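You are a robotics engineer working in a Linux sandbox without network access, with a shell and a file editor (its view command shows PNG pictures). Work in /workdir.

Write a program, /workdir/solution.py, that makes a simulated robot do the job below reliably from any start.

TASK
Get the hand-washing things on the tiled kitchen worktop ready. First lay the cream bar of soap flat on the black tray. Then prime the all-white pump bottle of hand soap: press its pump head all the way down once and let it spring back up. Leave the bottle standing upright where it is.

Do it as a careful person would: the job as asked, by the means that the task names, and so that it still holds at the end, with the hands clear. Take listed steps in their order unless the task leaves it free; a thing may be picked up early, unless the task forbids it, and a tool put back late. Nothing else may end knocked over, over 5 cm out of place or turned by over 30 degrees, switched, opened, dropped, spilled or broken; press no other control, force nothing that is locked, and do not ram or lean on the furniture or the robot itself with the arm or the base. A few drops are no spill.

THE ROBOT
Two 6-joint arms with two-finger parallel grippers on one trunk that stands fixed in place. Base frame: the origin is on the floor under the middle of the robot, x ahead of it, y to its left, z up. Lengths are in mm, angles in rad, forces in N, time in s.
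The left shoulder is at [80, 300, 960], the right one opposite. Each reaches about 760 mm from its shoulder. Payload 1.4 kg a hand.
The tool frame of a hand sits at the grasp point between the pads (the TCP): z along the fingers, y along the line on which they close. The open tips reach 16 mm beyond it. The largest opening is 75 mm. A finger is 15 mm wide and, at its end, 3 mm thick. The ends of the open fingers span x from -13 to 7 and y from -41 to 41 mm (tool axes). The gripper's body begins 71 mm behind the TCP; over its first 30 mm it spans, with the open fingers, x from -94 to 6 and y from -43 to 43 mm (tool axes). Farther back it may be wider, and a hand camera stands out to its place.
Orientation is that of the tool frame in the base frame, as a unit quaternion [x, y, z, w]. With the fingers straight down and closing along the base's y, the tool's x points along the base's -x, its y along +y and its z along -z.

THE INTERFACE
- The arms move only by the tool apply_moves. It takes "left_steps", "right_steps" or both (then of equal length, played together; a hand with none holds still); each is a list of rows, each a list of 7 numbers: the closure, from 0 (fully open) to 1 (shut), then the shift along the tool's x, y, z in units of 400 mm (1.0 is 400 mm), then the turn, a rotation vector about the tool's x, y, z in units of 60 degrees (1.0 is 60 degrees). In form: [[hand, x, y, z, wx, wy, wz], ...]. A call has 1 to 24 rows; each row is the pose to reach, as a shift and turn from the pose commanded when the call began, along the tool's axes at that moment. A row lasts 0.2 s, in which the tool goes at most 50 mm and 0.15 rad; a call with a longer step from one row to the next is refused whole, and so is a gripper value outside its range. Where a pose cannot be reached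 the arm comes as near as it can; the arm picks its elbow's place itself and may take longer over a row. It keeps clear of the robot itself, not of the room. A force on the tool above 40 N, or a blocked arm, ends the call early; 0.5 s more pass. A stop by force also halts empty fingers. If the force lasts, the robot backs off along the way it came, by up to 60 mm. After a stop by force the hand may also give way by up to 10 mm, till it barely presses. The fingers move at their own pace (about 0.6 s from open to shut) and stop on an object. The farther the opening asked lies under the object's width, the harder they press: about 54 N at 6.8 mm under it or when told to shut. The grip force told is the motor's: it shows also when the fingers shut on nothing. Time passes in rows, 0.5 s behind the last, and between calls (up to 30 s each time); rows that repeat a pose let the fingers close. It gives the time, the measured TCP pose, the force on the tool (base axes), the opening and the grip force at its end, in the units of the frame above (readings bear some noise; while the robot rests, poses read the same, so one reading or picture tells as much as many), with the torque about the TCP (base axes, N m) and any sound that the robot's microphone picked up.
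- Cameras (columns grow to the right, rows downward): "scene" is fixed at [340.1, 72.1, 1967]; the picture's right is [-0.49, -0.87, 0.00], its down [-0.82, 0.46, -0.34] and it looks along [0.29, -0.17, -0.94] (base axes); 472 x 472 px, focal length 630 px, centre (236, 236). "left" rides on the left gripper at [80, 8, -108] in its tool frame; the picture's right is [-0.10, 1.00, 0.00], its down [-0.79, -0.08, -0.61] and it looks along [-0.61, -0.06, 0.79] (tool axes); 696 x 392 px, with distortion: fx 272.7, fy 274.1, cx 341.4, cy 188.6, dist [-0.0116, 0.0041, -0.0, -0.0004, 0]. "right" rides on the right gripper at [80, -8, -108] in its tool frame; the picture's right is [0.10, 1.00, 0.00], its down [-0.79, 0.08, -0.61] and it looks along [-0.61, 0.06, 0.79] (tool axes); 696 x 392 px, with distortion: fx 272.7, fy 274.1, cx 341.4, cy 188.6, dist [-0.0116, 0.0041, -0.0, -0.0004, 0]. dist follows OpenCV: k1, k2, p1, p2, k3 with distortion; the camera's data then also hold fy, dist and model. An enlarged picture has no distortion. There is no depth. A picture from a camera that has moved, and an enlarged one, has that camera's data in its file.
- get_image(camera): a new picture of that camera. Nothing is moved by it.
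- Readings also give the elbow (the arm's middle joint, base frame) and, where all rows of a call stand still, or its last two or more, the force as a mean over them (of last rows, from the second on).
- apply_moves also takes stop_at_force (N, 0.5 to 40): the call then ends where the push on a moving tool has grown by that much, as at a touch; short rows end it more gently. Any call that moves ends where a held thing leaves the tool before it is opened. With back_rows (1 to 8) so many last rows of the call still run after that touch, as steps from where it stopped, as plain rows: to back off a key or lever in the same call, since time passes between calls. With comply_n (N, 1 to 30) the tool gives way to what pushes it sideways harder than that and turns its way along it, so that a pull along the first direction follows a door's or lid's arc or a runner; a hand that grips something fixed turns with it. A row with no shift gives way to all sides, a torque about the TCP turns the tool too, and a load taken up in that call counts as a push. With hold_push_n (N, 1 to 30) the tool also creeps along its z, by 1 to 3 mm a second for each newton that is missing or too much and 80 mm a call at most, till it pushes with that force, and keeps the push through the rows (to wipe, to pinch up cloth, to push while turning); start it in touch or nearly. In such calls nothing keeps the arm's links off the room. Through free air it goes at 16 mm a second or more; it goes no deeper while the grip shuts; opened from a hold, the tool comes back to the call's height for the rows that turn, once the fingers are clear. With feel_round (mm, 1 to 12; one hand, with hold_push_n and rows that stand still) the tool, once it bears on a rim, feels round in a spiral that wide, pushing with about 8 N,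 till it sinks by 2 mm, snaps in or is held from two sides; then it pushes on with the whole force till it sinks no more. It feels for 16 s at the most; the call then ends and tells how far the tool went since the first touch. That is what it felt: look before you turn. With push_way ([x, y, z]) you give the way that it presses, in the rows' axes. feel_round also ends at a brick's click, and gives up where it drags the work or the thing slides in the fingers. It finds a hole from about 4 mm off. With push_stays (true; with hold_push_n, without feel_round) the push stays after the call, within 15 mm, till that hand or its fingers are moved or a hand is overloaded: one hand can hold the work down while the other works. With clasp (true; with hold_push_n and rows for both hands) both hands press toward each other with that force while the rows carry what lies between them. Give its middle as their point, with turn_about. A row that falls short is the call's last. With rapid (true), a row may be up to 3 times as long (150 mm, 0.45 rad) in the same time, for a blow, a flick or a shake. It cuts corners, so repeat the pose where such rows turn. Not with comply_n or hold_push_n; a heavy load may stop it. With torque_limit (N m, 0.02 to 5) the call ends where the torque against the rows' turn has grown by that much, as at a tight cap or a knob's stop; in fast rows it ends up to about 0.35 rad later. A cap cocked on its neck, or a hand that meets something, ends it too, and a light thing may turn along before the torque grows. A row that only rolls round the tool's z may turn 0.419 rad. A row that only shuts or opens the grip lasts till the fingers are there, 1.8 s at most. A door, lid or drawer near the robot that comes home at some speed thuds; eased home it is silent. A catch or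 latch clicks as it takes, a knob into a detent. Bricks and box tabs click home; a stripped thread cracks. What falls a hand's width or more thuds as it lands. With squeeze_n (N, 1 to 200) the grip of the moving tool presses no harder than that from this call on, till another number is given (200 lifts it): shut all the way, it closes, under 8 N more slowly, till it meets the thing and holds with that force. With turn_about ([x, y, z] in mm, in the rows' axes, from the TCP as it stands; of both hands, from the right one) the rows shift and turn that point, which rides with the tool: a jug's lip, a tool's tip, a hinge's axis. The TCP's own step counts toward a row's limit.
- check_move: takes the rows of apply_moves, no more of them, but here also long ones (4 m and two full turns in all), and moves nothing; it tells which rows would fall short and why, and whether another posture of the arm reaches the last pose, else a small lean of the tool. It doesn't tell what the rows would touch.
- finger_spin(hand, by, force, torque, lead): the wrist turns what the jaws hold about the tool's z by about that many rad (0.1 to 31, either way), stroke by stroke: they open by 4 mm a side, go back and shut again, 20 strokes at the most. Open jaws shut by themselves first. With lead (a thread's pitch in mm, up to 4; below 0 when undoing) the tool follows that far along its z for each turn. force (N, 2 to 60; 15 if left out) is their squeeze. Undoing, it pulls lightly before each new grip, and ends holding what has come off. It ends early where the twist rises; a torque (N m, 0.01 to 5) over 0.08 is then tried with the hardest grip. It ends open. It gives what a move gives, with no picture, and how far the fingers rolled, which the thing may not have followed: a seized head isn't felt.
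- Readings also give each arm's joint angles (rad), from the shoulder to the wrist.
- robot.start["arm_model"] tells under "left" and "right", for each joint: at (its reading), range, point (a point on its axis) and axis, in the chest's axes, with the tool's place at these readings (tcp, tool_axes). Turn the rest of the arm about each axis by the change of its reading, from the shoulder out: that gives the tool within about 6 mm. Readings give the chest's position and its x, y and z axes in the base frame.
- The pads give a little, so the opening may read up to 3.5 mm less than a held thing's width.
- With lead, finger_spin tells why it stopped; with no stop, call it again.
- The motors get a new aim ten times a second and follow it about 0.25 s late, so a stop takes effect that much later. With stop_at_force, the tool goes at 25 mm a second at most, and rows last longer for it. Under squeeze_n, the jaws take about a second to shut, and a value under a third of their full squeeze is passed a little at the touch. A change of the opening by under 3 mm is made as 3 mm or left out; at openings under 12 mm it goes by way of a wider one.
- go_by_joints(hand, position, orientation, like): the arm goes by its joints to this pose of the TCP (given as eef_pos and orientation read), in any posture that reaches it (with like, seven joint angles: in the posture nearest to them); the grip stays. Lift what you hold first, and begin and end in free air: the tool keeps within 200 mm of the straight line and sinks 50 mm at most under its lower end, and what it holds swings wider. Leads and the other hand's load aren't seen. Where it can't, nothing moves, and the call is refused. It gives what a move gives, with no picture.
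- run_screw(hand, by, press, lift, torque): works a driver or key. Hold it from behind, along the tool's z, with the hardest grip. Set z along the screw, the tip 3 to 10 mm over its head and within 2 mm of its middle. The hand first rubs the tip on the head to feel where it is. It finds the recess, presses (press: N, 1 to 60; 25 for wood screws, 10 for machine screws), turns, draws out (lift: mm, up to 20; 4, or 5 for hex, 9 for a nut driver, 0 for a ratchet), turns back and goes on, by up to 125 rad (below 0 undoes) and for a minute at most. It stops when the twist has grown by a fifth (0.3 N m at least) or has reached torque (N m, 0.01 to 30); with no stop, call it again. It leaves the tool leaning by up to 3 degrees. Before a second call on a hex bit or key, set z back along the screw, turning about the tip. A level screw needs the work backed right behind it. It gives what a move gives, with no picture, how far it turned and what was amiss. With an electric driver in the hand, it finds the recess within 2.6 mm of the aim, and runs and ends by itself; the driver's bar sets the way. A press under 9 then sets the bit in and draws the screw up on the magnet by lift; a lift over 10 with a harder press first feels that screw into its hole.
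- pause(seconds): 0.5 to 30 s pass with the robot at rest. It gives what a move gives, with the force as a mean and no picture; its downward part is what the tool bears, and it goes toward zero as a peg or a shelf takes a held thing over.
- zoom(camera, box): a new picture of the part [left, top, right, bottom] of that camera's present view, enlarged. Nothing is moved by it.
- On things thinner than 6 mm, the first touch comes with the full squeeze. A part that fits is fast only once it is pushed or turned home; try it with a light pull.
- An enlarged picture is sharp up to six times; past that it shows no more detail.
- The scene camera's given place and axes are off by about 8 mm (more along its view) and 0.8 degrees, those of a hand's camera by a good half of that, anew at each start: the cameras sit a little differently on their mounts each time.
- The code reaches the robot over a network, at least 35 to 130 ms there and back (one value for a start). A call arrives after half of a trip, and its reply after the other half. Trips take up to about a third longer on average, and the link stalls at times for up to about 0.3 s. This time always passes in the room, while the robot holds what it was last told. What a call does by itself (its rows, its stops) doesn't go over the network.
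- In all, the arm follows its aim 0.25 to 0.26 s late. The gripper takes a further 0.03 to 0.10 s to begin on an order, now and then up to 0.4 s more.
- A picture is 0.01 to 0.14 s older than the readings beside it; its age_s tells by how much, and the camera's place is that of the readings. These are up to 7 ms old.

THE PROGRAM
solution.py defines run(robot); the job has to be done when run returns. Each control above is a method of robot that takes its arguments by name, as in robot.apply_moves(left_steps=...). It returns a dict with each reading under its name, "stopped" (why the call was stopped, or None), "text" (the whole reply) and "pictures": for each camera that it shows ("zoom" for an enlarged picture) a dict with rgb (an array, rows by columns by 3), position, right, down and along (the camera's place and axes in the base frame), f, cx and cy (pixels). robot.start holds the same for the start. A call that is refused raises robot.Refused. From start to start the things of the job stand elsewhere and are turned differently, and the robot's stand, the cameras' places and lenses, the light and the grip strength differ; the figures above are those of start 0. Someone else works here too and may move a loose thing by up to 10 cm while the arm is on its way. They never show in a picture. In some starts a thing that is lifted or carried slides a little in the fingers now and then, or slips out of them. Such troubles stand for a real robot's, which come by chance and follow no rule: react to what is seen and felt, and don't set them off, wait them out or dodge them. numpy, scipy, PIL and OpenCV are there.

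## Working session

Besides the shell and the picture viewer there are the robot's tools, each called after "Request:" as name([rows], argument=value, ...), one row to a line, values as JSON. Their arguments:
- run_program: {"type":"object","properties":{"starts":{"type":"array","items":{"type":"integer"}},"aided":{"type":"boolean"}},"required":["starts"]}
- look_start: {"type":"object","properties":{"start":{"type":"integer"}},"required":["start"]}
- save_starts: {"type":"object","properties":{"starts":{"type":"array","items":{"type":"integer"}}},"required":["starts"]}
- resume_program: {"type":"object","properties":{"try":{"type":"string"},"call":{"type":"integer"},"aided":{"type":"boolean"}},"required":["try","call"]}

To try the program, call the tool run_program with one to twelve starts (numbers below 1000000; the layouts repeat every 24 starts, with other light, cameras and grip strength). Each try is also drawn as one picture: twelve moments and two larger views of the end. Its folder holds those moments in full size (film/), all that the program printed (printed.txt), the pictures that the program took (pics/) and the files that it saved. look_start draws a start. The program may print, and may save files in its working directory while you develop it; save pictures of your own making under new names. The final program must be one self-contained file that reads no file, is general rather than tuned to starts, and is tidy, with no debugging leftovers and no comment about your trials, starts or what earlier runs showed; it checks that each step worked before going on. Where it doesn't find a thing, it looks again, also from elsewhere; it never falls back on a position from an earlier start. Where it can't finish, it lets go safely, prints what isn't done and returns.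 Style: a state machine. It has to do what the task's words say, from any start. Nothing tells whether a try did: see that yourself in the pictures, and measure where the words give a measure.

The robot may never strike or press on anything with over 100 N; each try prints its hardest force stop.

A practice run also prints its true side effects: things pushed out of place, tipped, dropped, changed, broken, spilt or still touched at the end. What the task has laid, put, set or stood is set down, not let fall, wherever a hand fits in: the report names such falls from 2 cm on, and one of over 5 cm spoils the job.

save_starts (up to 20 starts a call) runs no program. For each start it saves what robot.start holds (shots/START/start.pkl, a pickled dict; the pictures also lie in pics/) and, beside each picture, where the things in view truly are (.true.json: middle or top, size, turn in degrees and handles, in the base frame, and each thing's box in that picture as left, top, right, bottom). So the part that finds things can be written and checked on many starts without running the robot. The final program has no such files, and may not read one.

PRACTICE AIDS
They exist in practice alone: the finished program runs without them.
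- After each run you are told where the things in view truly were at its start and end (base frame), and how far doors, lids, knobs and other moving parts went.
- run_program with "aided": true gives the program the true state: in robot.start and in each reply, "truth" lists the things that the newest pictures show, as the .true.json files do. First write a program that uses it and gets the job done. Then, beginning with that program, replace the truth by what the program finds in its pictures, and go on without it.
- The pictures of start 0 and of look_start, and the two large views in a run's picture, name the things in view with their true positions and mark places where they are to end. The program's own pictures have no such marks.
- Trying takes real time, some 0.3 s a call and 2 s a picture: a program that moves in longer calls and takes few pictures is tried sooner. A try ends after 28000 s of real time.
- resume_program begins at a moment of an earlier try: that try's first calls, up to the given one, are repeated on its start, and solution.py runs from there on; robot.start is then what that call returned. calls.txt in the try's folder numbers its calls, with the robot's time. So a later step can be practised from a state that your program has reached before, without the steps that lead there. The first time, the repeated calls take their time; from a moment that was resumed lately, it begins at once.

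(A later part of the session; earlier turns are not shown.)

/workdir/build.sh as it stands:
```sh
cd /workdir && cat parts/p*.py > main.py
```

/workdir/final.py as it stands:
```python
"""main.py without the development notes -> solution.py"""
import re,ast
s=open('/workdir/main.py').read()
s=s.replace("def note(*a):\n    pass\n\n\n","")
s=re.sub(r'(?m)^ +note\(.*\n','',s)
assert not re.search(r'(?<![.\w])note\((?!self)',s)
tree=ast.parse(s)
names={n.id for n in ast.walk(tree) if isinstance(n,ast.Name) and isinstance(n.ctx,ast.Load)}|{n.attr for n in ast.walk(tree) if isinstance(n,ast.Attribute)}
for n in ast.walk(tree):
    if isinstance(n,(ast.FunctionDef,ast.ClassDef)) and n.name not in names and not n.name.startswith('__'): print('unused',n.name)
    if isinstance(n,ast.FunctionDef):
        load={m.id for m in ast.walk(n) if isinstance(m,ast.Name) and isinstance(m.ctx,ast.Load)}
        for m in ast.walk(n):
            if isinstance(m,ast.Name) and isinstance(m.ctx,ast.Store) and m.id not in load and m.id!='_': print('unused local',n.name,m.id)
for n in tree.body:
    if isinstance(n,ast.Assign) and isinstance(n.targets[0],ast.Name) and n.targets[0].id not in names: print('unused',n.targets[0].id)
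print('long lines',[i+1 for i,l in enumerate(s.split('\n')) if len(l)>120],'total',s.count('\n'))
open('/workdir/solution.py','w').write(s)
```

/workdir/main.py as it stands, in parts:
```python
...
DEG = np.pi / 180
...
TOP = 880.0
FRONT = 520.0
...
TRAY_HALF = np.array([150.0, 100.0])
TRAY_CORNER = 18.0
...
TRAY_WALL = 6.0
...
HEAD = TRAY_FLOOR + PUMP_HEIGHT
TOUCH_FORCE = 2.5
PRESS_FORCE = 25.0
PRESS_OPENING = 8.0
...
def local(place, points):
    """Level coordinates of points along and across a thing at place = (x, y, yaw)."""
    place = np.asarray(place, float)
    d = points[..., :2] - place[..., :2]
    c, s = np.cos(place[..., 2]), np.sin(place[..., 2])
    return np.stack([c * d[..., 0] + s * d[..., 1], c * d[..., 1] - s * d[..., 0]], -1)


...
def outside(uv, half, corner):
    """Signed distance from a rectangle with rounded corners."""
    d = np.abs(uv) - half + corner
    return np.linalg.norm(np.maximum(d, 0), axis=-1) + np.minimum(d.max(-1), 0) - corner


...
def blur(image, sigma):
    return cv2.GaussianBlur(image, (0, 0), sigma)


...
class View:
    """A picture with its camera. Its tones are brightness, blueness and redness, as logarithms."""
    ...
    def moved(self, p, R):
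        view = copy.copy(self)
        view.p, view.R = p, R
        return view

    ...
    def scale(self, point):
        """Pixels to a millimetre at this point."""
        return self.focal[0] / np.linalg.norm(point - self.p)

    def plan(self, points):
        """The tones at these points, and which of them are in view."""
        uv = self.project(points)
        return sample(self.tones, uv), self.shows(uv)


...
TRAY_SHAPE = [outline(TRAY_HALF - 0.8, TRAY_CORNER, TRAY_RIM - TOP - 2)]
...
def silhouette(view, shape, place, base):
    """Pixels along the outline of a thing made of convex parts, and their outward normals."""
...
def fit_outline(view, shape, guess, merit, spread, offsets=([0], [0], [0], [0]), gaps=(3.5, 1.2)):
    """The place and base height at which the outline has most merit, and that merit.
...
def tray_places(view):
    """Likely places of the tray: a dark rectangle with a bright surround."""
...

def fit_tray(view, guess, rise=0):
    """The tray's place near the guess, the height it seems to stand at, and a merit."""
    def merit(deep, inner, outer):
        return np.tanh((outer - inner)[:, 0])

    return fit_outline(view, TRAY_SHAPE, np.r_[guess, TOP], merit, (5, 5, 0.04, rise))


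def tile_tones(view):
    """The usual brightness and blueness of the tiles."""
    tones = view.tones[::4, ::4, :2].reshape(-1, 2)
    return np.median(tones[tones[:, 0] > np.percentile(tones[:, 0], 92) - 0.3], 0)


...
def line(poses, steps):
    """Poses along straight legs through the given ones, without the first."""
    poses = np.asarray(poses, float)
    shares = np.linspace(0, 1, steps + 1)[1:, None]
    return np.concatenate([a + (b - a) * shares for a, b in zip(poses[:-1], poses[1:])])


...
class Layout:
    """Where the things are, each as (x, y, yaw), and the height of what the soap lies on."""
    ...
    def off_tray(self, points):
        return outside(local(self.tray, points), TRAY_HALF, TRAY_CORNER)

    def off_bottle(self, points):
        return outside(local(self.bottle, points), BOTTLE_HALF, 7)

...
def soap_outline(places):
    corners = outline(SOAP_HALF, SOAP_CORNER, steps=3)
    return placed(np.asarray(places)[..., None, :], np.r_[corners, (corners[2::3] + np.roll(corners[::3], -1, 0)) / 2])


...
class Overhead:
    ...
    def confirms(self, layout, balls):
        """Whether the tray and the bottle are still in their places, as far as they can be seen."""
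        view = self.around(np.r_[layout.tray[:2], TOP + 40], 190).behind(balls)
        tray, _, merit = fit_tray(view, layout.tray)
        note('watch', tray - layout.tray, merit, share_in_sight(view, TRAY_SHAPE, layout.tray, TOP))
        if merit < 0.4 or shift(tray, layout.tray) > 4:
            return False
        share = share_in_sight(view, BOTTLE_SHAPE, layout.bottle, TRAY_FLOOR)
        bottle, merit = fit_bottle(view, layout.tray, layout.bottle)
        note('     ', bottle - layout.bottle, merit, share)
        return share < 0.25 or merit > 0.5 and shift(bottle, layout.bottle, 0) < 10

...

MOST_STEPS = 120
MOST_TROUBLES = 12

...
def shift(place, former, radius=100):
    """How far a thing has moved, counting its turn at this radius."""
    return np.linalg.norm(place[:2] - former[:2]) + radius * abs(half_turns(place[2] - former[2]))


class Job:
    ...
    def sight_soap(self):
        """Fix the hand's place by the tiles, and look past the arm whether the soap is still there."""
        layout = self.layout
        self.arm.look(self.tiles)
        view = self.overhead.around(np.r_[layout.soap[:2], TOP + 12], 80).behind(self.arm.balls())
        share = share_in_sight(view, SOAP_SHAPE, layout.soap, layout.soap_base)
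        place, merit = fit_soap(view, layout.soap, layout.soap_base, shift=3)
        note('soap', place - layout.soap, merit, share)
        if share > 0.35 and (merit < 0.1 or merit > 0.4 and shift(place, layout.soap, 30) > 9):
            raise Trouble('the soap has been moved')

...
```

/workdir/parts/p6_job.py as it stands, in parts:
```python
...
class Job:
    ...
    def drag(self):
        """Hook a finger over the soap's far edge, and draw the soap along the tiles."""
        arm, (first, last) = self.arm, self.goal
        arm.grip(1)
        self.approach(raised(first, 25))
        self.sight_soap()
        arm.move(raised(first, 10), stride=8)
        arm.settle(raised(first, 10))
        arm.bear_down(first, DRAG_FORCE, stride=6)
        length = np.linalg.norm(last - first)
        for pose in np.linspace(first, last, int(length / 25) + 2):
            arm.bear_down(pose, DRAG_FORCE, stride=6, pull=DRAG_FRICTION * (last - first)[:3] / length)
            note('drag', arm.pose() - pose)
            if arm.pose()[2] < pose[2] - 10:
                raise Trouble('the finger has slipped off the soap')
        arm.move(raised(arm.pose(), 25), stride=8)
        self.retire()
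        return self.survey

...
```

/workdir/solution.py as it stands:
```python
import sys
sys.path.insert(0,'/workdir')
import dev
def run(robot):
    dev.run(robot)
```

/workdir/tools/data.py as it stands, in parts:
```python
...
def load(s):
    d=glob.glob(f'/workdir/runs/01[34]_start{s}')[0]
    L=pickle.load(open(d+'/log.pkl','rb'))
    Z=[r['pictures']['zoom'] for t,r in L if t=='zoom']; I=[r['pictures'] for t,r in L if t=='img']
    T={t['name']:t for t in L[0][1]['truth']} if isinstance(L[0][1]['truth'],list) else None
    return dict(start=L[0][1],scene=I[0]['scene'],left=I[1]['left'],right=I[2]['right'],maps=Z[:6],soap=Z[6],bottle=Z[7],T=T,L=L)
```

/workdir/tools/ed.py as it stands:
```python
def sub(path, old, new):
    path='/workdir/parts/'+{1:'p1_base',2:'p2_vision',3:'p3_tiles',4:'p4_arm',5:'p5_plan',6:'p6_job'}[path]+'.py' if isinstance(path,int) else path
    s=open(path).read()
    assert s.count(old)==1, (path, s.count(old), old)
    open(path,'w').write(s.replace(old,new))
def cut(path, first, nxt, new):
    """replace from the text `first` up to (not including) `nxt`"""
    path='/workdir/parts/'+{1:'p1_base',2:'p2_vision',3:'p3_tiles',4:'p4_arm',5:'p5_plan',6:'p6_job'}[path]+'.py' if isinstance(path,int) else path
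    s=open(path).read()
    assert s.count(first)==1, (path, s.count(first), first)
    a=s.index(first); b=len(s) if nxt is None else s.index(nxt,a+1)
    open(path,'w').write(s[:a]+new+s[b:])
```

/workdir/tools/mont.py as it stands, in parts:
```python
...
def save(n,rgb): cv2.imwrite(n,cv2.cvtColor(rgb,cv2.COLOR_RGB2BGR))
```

```bash
cd /workdir/tools && cat > t2441.py <<'EOF'
import sys,pickle
sys.path.insert(0,'/workdir')
from main import *
np.set_printoptions(precision=2,suppress=True,linewidth=220)
L=pickle.load(open('/workdir/runs/065_start2441/log.pkl','rb'))
calls=[e for e in L if e[0]=='call']
for i,c in enumerate(calls[:12]): print(i+1,c[1],c[2].get('box'))
v=View(calls[6][3]['pictures']['zoom'])
for g in ([785.9,-127.4,62.1*DEG],[781.8,-125.1,62.1*DEG],[784,-126,62.1*DEG]):
    print(fit_tray(v,np.array(g),rise=15),fit_tray(v,np.array(g)))
P=calls[6][3]['pictures']['zoom']; im=np.ascontiguousarray(P['rgb']).copy(); s=2
im=cv2.resize(im,None,fx=s,fy=s,interpolation=cv2.INTER_CUBIC)
pl,h,m=fit_tray(v,np.array([784,-126,62.1*DEG]),rise=15)
uv,_=silhouette(v,TRAY_SHAPE,pl,h)
for u in uv[::3]: cv2.circle(im,(int((u[0]+.5)*s),int((u[1]+.5)*s)),1,(255,0,0),-1)
cv2.imwrite('/workdir/view/a.png',im[...,::-1]); print(im.shape)
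EOF
python3 t2441.py
```

```text
1 apply_moves None
2 go_by_joints None
3 get_image None
4 go_by_joints None
5 get_image None
6 get_image None
7 zoom [40.00068970393836, 129.25212831752157, 242.99308245904365, 332.2445210726268]
8 zoom [40.46334435785259, 133.87031291698344, 247.13975175315232, 340.5467203122832]
9 get_image None
10 zoom [40.036608700089076, 129.681050842812, 242.9370543657103, 332.5814965084332]
11 zoom [8.330827653660833, 97.02634651085168, 268.83418315603564, 357.5297020132265]
12 zoom [102.80130509246072, 150.49420504132723, 202.3155672630126, 250.00846721187912]
(array([ 782.29, -132.26,    1.09]), np.float64(853.7589490622303), np.float64(0.6021839380264282)) (array([ 780.65, -124.39,    1.09]), np.float64(880.0), np.float64(0.5331448912620544))
(array([ 782.25, -132.06,    1.09]), np.float64(854.2250654856829), np.float64(0.6024649739265442)) (array([ 780.56, -124.44,    1.09]), np.float64(880.0), np.float64(0.5330932140350342))
(array([ 782.32, -132.2 ,    1.09]), np.float64(853.9506051093534), np.float64(0.6026665568351746)) (array([ 780.64, -124.45,    1.09]), np.float64(880.0), np.float64(0.5333864688873291))
(944, 944, 3)
```

View /workdir/view/a.png

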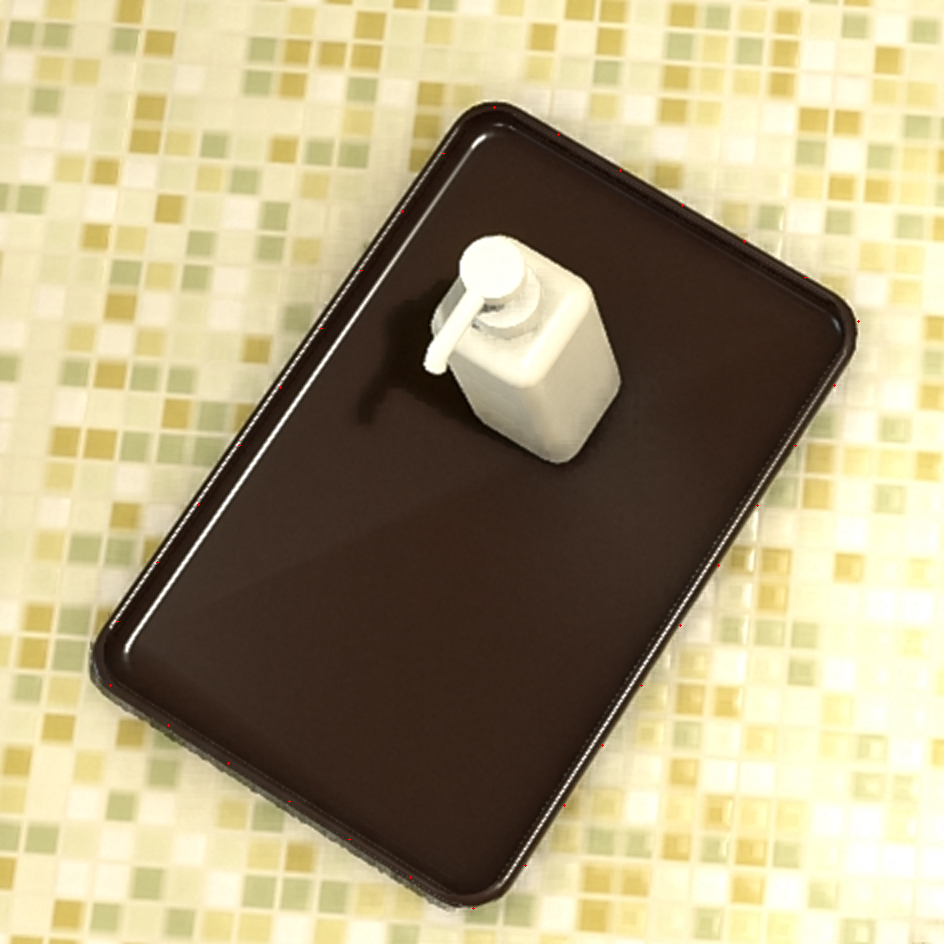

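```bash
cd /workdir/tools && sed -n 1,128p ../parts/p2_vision.py
```

```text
# ---------------------------------------------------------------- pictures

NO_BALLS = np.zeros((0, 4))


def blur(image, sigma):
    return cv2.GaussianBlur(image, (0, 0), sigma)


def detail(image, seen, fine, coarse):
    """What a plan shows between two sizes of grain, where it is seen."""
    weight = seen.astype(np.float32)
    a, b = (blur(image * weight, size) / np.maximum(blur(weight, size), 1e-3) for size in (fine, coarse))
    return (a - b) * weight


def sample(image, uv):
    """The image's values at these pixel places."""
    flat = np.reshape(uv, (-1, 2)).astype(np.float32)
    maps = np.resize(flat, (-(-len(flat) // 256), 256, 2))
    values = cv2.remap(image, maps, None, cv2.INTER_LINEAR, borderMode=cv2.BORDER_REPLICATE)
    return values.reshape((-1,) + image.shape[2:])[:len(flat)].reshape(uv.shape[:-1] + image.shape[2:])


class View:
    """A picture with its camera. Its tones are brightness, blueness and redness, as logarithms."""

    def __init__(self, picture):
        r, g, b = np.moveaxis(np.log(picture['rgb'].astype(np.float32) + 12), -1, 0)
        self.tones = np.dstack([(r + g) / 2, b - (r + g) / 2, r - g])
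        self.size = np.array(r.shape[::-1])
        self.p = np.array(picture['position'], float)
        self.R = Rotation.from_matrix(np.c_[picture['right'], picture['down'], picture['along']]).as_matrix()
        self.focal = np.array([picture['f'], picture.get('fy', picture['f'])])
        self.centre = np.array([picture['cx'], picture['cy']]) - 0.5
        self.k1, self.k2 = picture.get('dist', (0, 0))[:2]
        self.hidden = None

    def moved(self, p, R):
        view = copy.copy(self)
        view.p, view.R = p, R
        return view

    def behind(self, balls):
        """The view without what these balls (x, y, z, radius) hide."""
        view = copy.copy(self)
        view.hidden = np.zeros(self.tones.shape[:2], np.float32)
        depths = (balls[:, :3] - self.p) @ self.R[:, 2]
        for (u, v), radius, depth in zip(self.project(balls[:, :3]), balls[:, 3], depths):
            if depth > radius:
                cv2.circle(view.hidden, (round(u), round(v)), round(self.focal[0] * radius / depth), 1, -1)
        return view

    def stretch(self, xy):
        r2 = np.minimum((xy ** 2).sum(-1, keepdims=True), 4)
        return 1 + self.k1 * r2 + self.k2 * r2 ** 2

    def project(self, points):
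        d = (points - self.p) @ self.R
        xy = d[..., :2] / np.maximum(d[..., 2:], 1)
        return xy * self.stretch(xy) * self.focal + self.centre

    def ray(self, uv):
        xy = (uv - self.centre) / self.focal
        xy = xy / self.stretch(xy)
        return np.concatenate([xy, np.ones_like(xy[..., :1])], -1) @ self.R.T

    def shows(self, uv):
        inside = ((uv > 1) & (uv < self.size - 2)).all(-1)
        return inside if self.hidden is None else inside & (sample(self.hidden, uv) == 0)

    def scale(self, point):
        """Pixels to a millimetre at this point."""
        return self.focal[0] / np.linalg.norm(point - self.p)

    def plan(self, points):
        """The tones at these points, and which of them are in view."""
        uv = self.project(points)
        return sample(self.tones, uv), self.shows(uv)


def ground(step, z):
    """A grid over the part of the worktop that matters."""
    x, y = np.meshgrid(np.arange(420, 1080, step), np.arange(-560, 440, step), indexing='ij')
    return np.dstack([x, y, np.full(x.shape, z)])


def stencil(half, corner, yaw, step, grow=0.0):
    """The cells of a plan that a rounded rectangle covers, grown by some millimetres."""
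    n = int((np.hypot(*half) + 30) / step)
    cells = np.dstack(np.meshgrid(*2 * [np.arange(-n, n + 1) * step], indexing='ij'))
    return (outside(local([0, 0, yaw], cells), half, corner) < grow).astype(np.float32)


def mean_under(image, mask):
    return cv2.filter2D(image, -1, mask / mask.sum(), borderType=cv2.BORDER_REPLICATE)


def peaks(scores, points, yaws, count, apart):
    """The best (score, place) pairs in plans of scores, one plan for each yaw."""
    best, which = np.max(scores, 0), np.argmax(scores, 0)
    best[(points[..., 0] < FRONT) | (points[..., 0] > BACK)] = -np.inf
    places = []
    for _ in range(count):
        cell = np.unravel_index(best.argmax(), best.shape)
        places.append((best[cell], np.r_[points[cell][:2], yaws[which[cell]]]))
        best[np.linalg.norm(points - points[cell], axis=-1) < apart] = -np.inf
    return places


# ---------------------------------------------------------------- finding things

def block(half, corner, low, high, bevel):
    """The corner points of an upright block with rounded edges."""
    rings = []
    for angle in np.radians([0, 45, 90]):
        inset, rise = bevel * (1 - np.cos(angle)), bevel * (1 - np.sin(angle))
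        rings += [outline(half - inset, max(corner - inset, 0), z) for z in (low + rise, high - rise)]
    return np.concatenate(rings)


def drum(radius, low, high):
    return np.concatenate([outline(np.full(2, radius), radius, z, steps=6) for z in (low, high)])


SOAP_SHAPE = [block(SOAP_HALF, SOAP_CORNER, 0, SOAP_HEIGHT, 9)]
```

```bash
cd /workdir/tools && cat > trayset.py <<'EOF'
"""collect the first tray zooms of all runs"""
import sys,pickle,glob,os
out={}
for d in sorted(glob.glob('/workdir/runs/0[3-6]*')):
    if not os.path.exists(d+'/log.pkl'): continue
    s=int(d.split('start')[-1])
    if s in out: continue
    try: L=pickle.load(open(d+'/log.pkl','rb'))
    except Exception as e: continue
    calls=[e for e in L if e[0]=='call']
    z=[c for c in calls[:9] if c[1]=='zoom' and c[2]['camera']=='scene']
    if not z: continue
    T={t['name']:t for t in L[0][1].get('truth') or []}
    out[s]=(z[0][3]['pictures']['zoom'],T.get('lacquer tray'))
pickle.dump(out,open('/workdir/tools/trayset.pkl','wb')); print(len(out),sorted(out))
EOF
python3 trayset.py
cat > traytest.py <<'EOF'
import sys,pickle
sys.path.insert(0,'/workdir')
from main import *
S=pickle.load(open('trayset.pkl','rb'))
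def pitch(v,place):
    st=1.0; x,y=np.meshgrid(np.arange(-230,230,st)+place[0],np.arange(-230,230,st)+place[1],indexing='ij'); P=np.dstack([x,y,np.full(x.shape,TOP)])
    t,seen=v.plan(P); seen&=(outside(local(place,P),TRAY_HALF,TRAY_CORNER)>25)&(x>FRONT+30)
    g=blur(t[...,1],0.8); res=[]
    for ax in (0,1):
        e=np.abs(np.gradient(g,axis=ax)); e=(e-e[seen].mean())*seen
        best=(0,0)
        for a in np.radians(np.arange(-2,2.1,0.2)):
            c=(x*np.cos(a)+y*np.sin(a)) if ax==0 else (y*np.cos(a)-x*np.sin(a))
            c=c[seen]; c=c-c.min(); h=np.bincount((c*4).astype(int),e[seen]); ps=np.arange(10,22,0.01)
            A=np.abs(np.exp(2j*np.pi*np.outer(1/ps,np.arange(len(h))/4))@h)
            if A.max()>best[0]: best=(A.max(),ps[A.argmax()])
        res.append(best[1])
    return res
def opened(v,mm):
    w=copy.copy(v); n=int(mm*v.scale(np.array([720,-150,TOP])))|1
    w.tones=cv2.morphologyEx(v.tones,cv2.MORPH_OPEN,cv2.getStructuringElement(cv2.MORPH_ELLIPSE,(n,n))); return w
rows=[]
for s,(P,T) in sorted(S.items()):
    v=View(P); g=max((fit_tray(v,g) for _,g in tray_places(v)),key=lambda f:f[2])[0]
    a=fit_tray(v,g,rise=15); b=fit_tray(opened(v,5),g,rise=15); p=pitch(v,g)
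    rows.append([s,a[1]-TOP,a[2],b[1]-TOP,b[2],*p,v.p[2]-TOP])
R=np.array(rows); np.save('traytest.npy',R)
print(np.median(R[:,5:7],0))
EOF
time python3 traytest.py; python3 - <<'EOF'
import numpy as np
np.set_printoptions(precision=1,suppress=True,linewidth=200)
R=np.load('/workdir/tools/traytest.npy'); p=R[:,5:7].mean(1); p0=np.median(p); h=(1-p0/p)*R[:,7]
print('pitch-implied height', h.std())
for k,n in (1,'now'),(3,'opened'):
    e=R[:,k]-h; print(n,'std',R[:,k].std().round(1),'vs pitch: median %.1f mad %.1f'%(np.median(e),np.median(abs(e-np.median(e)))),[(int(s),int(x)) for s,x in zip(R[:,0],e-np.median(e)) if abs(x)>9])
EOF
```

```text
71 [0, 1, 2, 3, 4, 5, 6, 7, 8, 9, 10, 11, 12, 13, 14, 15, 16, 17, 18, 19, 20, 21, 22, 23, 26, 27, 50, 51, 74, 75, 123, 1026, 1036, 1064, 1134, 1156, 2400, 2401, 2402, 2403, 2404, 2405, 2406, 2407, 2408, 2409, 2410, 2411, 2412, 2413, 2414, 2415, 2416, 2417, 2418, 2419, 2420, 2421, 2422, 2423, 2426, 2433, 2438, 2439, 2440, 2441, 2444, 2446, 2447, 2457, 2481]
[15.17 15.19]
pitch-implied height 10.560978192915858
now std 12.0 vs pitch: median 6.9 mad 1.8 [(5, -32), (2417, -9), (2420, -18), (2441, -16)]
opened std 10.8 vs pitch: median 5.4 mad 1.3 [(5, -26)]
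real	2m26.547s
user	4m16.777s
sys	0m6.970s
```

```bash
cd /workdir/tools && python3 - <<'EOF'
import numpy as np
np.set_printoptions(precision=2,suppress=True,linewidth=200)
R=np.load('/workdir/tools/traytest.npy'); print(R[R[:,0]==5]); print('merits now',np.sort(R[:,2])[:5],'opened',np.sort(R[:,4])[:5])
p=R[:,5:7].mean(1); h=(1-np.median(p)/p)*R[:,7]; e=R[:,3]-h; print(np.sort(e-np.median(e)).round(0)[[0,1,2,3,4,-5,-4,-3,-2,-1]])
from ed import *
cut(2,'def fit_tray(view, guess, rise=0):','def tile_tones','''def fit_tray(view, guess, rise=0):
    """The tray's place near the guess, the height it seems to stand at, and a merit."""
    def merit(deep, inner, outer):
        return np.tanh((outer - inner)[:, 0])

    matt = view.without_glints(5 * view.scale(np.r_[guess[:2], TOP]))
    return fit_outline(matt, TRAY_SHAPE, np.r_[guess, TOP], merit, (5, 5, 0.04, rise))


''')
sub(2,'''    def stretch(self, xy):''','''    def without_glints(self, width):
        """The view without bright lines that are narrower than so many pixels."""
        view = copy.copy(self)
        disc = cv2.getStructuringElement(cv2.MORPH_ELLIPSE, 2 * (int(width) | 1,))
        view.tones = cv2.morphologyEx(self.tones, cv2.MORPH_OPEN, disc)
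        return view

    def stretch(self, xy):''')
sub(6,'for pose in np.linspace(first, last, int(length / 25) + 2):','for pose in line([first, last], int(length / 25) + 1):')
EOF
grep -n "layout.tray) > 4\|former.tray) < 4\|layout.tray) <" ../parts/p6_job.py
```

```text
[[   5.    -16.61    0.55  -11.29    0.45   15.33   15.31 1025.  ]]
merits now [0.48 0.52 0.53 0.54 0.55] opened [0.45 0.51 0.57 0.57 0.6 ]
[-26.  -5.  -5.  -4.  -4.   4.   6.   6.   7.   7.]
73:        if merit < 0.4 or shift(tray, layout.tray) > 4:
197:        if former and shift(layout.tray, former.tray) < 4:
421:        if shift(tray, layout.tray) > 4 or shift(bottle, layout.bottle, 0) > 10:
```

```bash
cd /workdir && sh build.sh && cd tools && cat > t5.py <<'EOF'
import sys,pickle
sys.path.insert(0,'/workdir')
from main import *
S=pickle.load(open('trayset.pkl','rb')); P,T=S[int(sys.argv[1])]; v=View(P)
g=max((fit_tray(v,g) for _,g in tray_places(v)),key=lambda f:f[2])[0]
pl,h,m=fit_tray(v,g,rise=15); print(pl,h,m,T)
for h0 in (-20,-10,0,10,20,30):
    def merit(deep, inner, outer): return np.tanh((outer - inner)[:, 0])
    print(h0,fit_outline(v.without_glints(5*v.scale(np.r_[g[:2],TOP])),TRAY_SHAPE,np.r_[g,TOP+h0],merit,(5,5,.04,0)))
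im=np.ascontiguousarray(P['rgb']).copy(); s=2
im=cv2.resize(im,None,fx=s,fy=s,interpolation=cv2.INTER_CUBIC)
uv,_=silhouette(v,TRAY_SHAPE,pl,h)
for u in uv: cv2.circle(im,(int((u[0]+.5)*s),int((u[1]+.5)*s)),2,(255,0,0),-1)
cv2.imwrite('/workdir/view/a.png',im[...,::-1])
EOF
python3 t5.py 5
```

```text
[ 6.57348818e+02 -1.35065579e+02  5.26376286e-01] 868.5670738995033 0.44807660579681396 {'name': 'lacquer tray', 'centre': [652.0, -134.0, 890.0], 'size': [300.0, 200.0, 18.0], 'yaw': 30.0, 'tilt': 0, 'foot_top_z': [880.0, 899.0]}
-20 (array([ 6.60066804e+02, -1.35156504e+02,  5.25082538e-01]), np.float64(860.0), np.float64(0.3792102336883545))
-10 (array([ 6.56801257e+02, -1.34941581e+02,  5.26732748e-01]), np.float64(870.0), np.float64(0.44320330023765564))
0 (array([ 6.54457440e+02, -1.33051470e+02,  5.24766303e-01]), np.float64(880.0), np.float64(0.39244386553764343))
10 (array([ 6.4545538e+02, -1.3671677e+02,  5.2809966e-01]), np.float64(890.0), np.float64(0.6220939755439758))
20 (array([ 6.41527350e+02, -1.35484075e+02,  5.26464752e-01]), np.float64(900.0), np.float64(0.5864110589027405))
30 (array([ 6.46298065e+02, -1.29028169e+02,  5.27744767e-01]), np.float64(910.0), np.float64(0.40872010588645935))
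```

View /workdir/view/a.png

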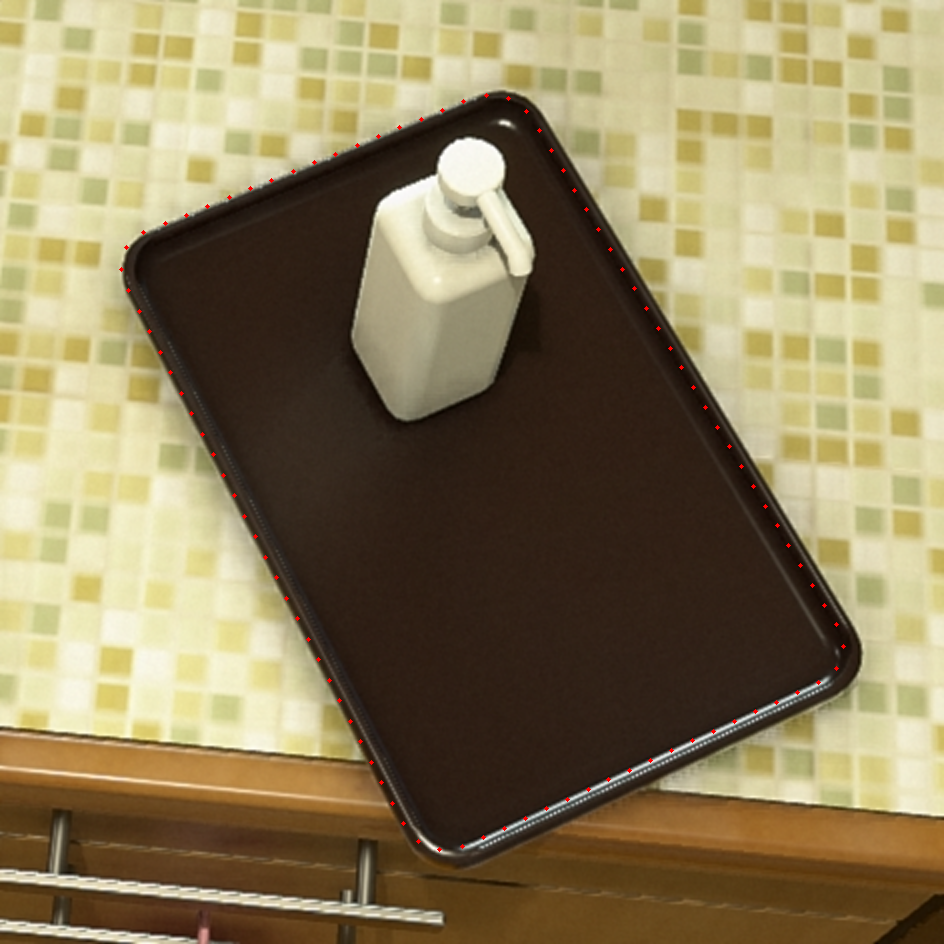

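```bash
cd /workdir/tools && python3 - <<'EOF'
from ed import *
sub(2,"    return fit_outline(matt, TRAY_SHAPE, np.r_[guess, TOP], merit, (5, 5, 0.04, rise))",
"""    offsets = [-7, 0, 7], [-7, 0, 7], [0], np.unique([-rise, 0, rise])
    return fit_outline(matt, TRAY_SHAPE, np.r_[guess, TOP], merit, (5, 5, 0.04, rise), offsets)""")
EOF
sh ../build.sh; cat > traytest2.py <<'EOF'
import sys,pickle,time
sys.path.insert(0,'/workdir')
from main import *
S=pickle.load(open('trayset.pkl','rb')); R=np.load('traytest.npy'); p=R[:,5:7].mean(1); h=(1-np.median(p)/p)*R[:,7]
out=[]; rng=np.random.default_rng(0)
for (s,(P,T)),h0 in zip(sorted(S.items()),h):
    v=View(P); g=max((fit_tray(v,g) for _,g in tray_places(v)),key=lambda f:f[2])[0]
    t=time.time(); pl,hh,m=fit_tray(v,g,rise=15); t=time.time()-t
    w=v.moved(v.p+v.R[:,2]*(hh-TOP)/-v.R[2,2],v.R)
    g=max((fit_tray(w,g) for _,g in tray_places(w)),key=lambda f:f[2])[0]
    fits=[fit_tray(w,g+rng.normal(0,1,3)*[4,4,.02])[0] for _ in range(4)]
    out.append([s,hh-TOP-h0,m,max(shift(f,g) for f in fits),t])
O=np.array(out); e=O[:,1]-np.median(O[:,1]); np.set_printoptions(precision=2,suppress=True)
print('median',np.median(O[:,1]),'extremes',np.sort(e)[[0,1,2,-3,-2,-1]],'least merits',np.sort(O[:,2])[:4],'refit spread',np.sort(O[:,3])[-5:],O[np.argsort(O[:,3])[-3:],0],'time',O[:,4].mean())
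EOF
python3 traytest2.py
```

```text
median 5.588071397679801 extremes [-5.44 -4.53 -4.38  6.8   7.12 10.23] least merits [0.51 0.57 0.57 0.58] refit spread [0.16 0.16 0.17 0.19 4.58] [  17.   27. 2444.] time 0.03933345767813669
```

```bash
cd /workdir/tools && python3 - <<'EOF'
from ed import *
sub(1,"TOUCH_FORCE = 2.5\n","MOVED = 10.0  # a thing seen farther than this from its place has been moved\nTOUCH_FORCE = 2.5\n")
sub(6,"if merit < 0.4 or shift(tray, layout.tray) > 4:","if merit < 0.4 or shift(tray, layout.tray) > MOVED:")
sub(6,"shift(bottle, layout.bottle, 0) < 10","shift(bottle, layout.bottle, 0) < MOVED")
sub(6,"if former and shift(layout.tray, former.tray) < 4:","if former and shift(layout.tray, former.tray) < MOVED:")
sub(6,"if shift(tray, layout.tray) > 4 or shift(bottle, layout.bottle, 0) > 10:","if max(shift(tray, layout.tray), shift(bottle, layout.bottle, 0)) > MOVED:")
sub(6,"shift(place, layout.soap, 30) > 9)","shift(place, layout.soap, 30) > MOVED)")
sub(6,"MOST_STEPS = 120\nMOST_TROUBLES = 12","MOST_STEPS = 160\nMOST_TROUBLES = 20")
EOF
sh ../build.sh; python3 t5.py 2444 | cut -c1-150
```

```text
[ 7.09667219e+02 -4.91174446e+01  2.19516839e-01] 884.4800276134802 0.6843183636665344 {'name': 'lacquer tray', 'centre': [709.0, -28.0, 889.0], 'size
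-20 (array([ 7.16258956e+02, -4.05379696e+01,  2.19283378e-01]), np.float64(860.0), np.float64(0.36523768305778503))
-10 (array([ 7.13891453e+02, -4.36721592e+01,  2.21315098e-01]), np.float64(870.0), np.float64(0.3735085427761078))
0 (array([ 7.10485356e+02, -4.81730811e+01,  2.19839436e-01]), np.float64(880.0), np.float64(0.6487392783164978))
10 (array([ 7.08609813e+02, -5.02836407e+01,  2.19859808e-01]), np.float64(890.0), np.float64(0.6369767785072327))
20 (array([ 7.08666701e+02, -5.04308188e+01,  2.18601092e-01]), np.float64(900.0), np.float64(0.5653197169303894))
30 (array([ 7.08387288e+02, -5.22133510e+01,  2.19058395e-01]), np.float64(910.0), np.float64(0.5895683765411377))
```

View /workdir/view/a.png

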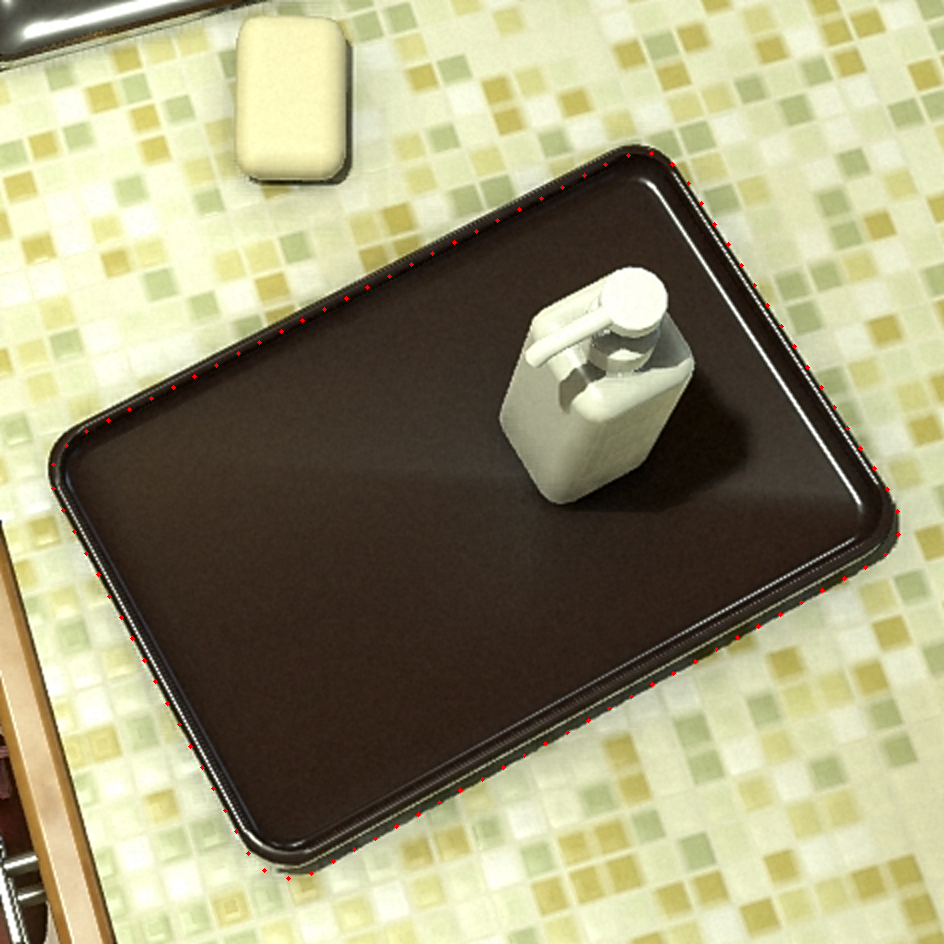

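```bash
cd /workdir/tools && cat > margins.py <<'EOF'
import sys,pickle,glob,os
sys.path.insert(0,'/workdir')
from main import *
out=[]
for d in sorted(sum([glob.glob(f'/workdir/runs/{n}*') for n in sys.argv[1:]],[])):
    L=pickle.load(open(d+'/log.pkl','rb')); T={}
    for e in L:
        r=e[1] if e[0]=='start' else e[3] if e[0]=='call' else {}
        for t in r.get('truth') or []: T[t['name']]=t
    P=lambda n: np.r_[T[n]['centre'][:2],T[n]['yaw']*DEG]
    if T['bar of soap']['centre'][2]<895: continue
    lay=Layout(P('lacquer tray'),P('hand soap bottle')); o=soap_outline(P('bar of soap'))
    s=int(d.split('start')[-1]); out.append((round(-lay.off_tray(o).max()-TRAY_WALL),s%24,round(lay.off_bottle(o).min()),T['bar of soap']['tilt']))
print('(inside wall, layout, from bottle, tilt)',sorted(out)[:16],len(out),'least from bottle',sorted(o[2] for o in out)[:5])
EOF
python3 margins.py 058 059 060 065
```

```text
(inside wall, layout, from bottle, tilt) [(11, 18, 10, 0), (12, 17, 7, 0), (14, 14, 56, 0), (14, 17, 8, 0), (15, 13, 4, 0), (15, 16, 87, 0), (16, 6, 79, 0), (16, 10, 69, 0), (16, 22, 43, 0), (16, 23, 41, 0), (17, 5, 96, 0), (18, 3, 99, 0), (19, 2, 100, 0), (19, 11, 41, 0), (19, 14, 55, 0), (19, 20, 70, 0)] 36 least from bottle [4, 7, 8, 10, 41]
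```

```bash
cd /workdir && sh build.sh && python3 final.py && python3 -c "import ast;ast.parse(open('solution.py').read())" && grep -n "open(\|truth\|pickle\|import " solution.py; md5sum solution.py
```

```text
long lines [] total 1804
6:import copy
7:import itertools
8:from dataclasses import dataclass
10:import cv2
11:import numpy as np
12:from scipy.optimize import least_squares, minimize
13:from scipy.spatial.transform import Rotation
1b10d2dc05515ddab8252da93242a4d8  solution.py
```

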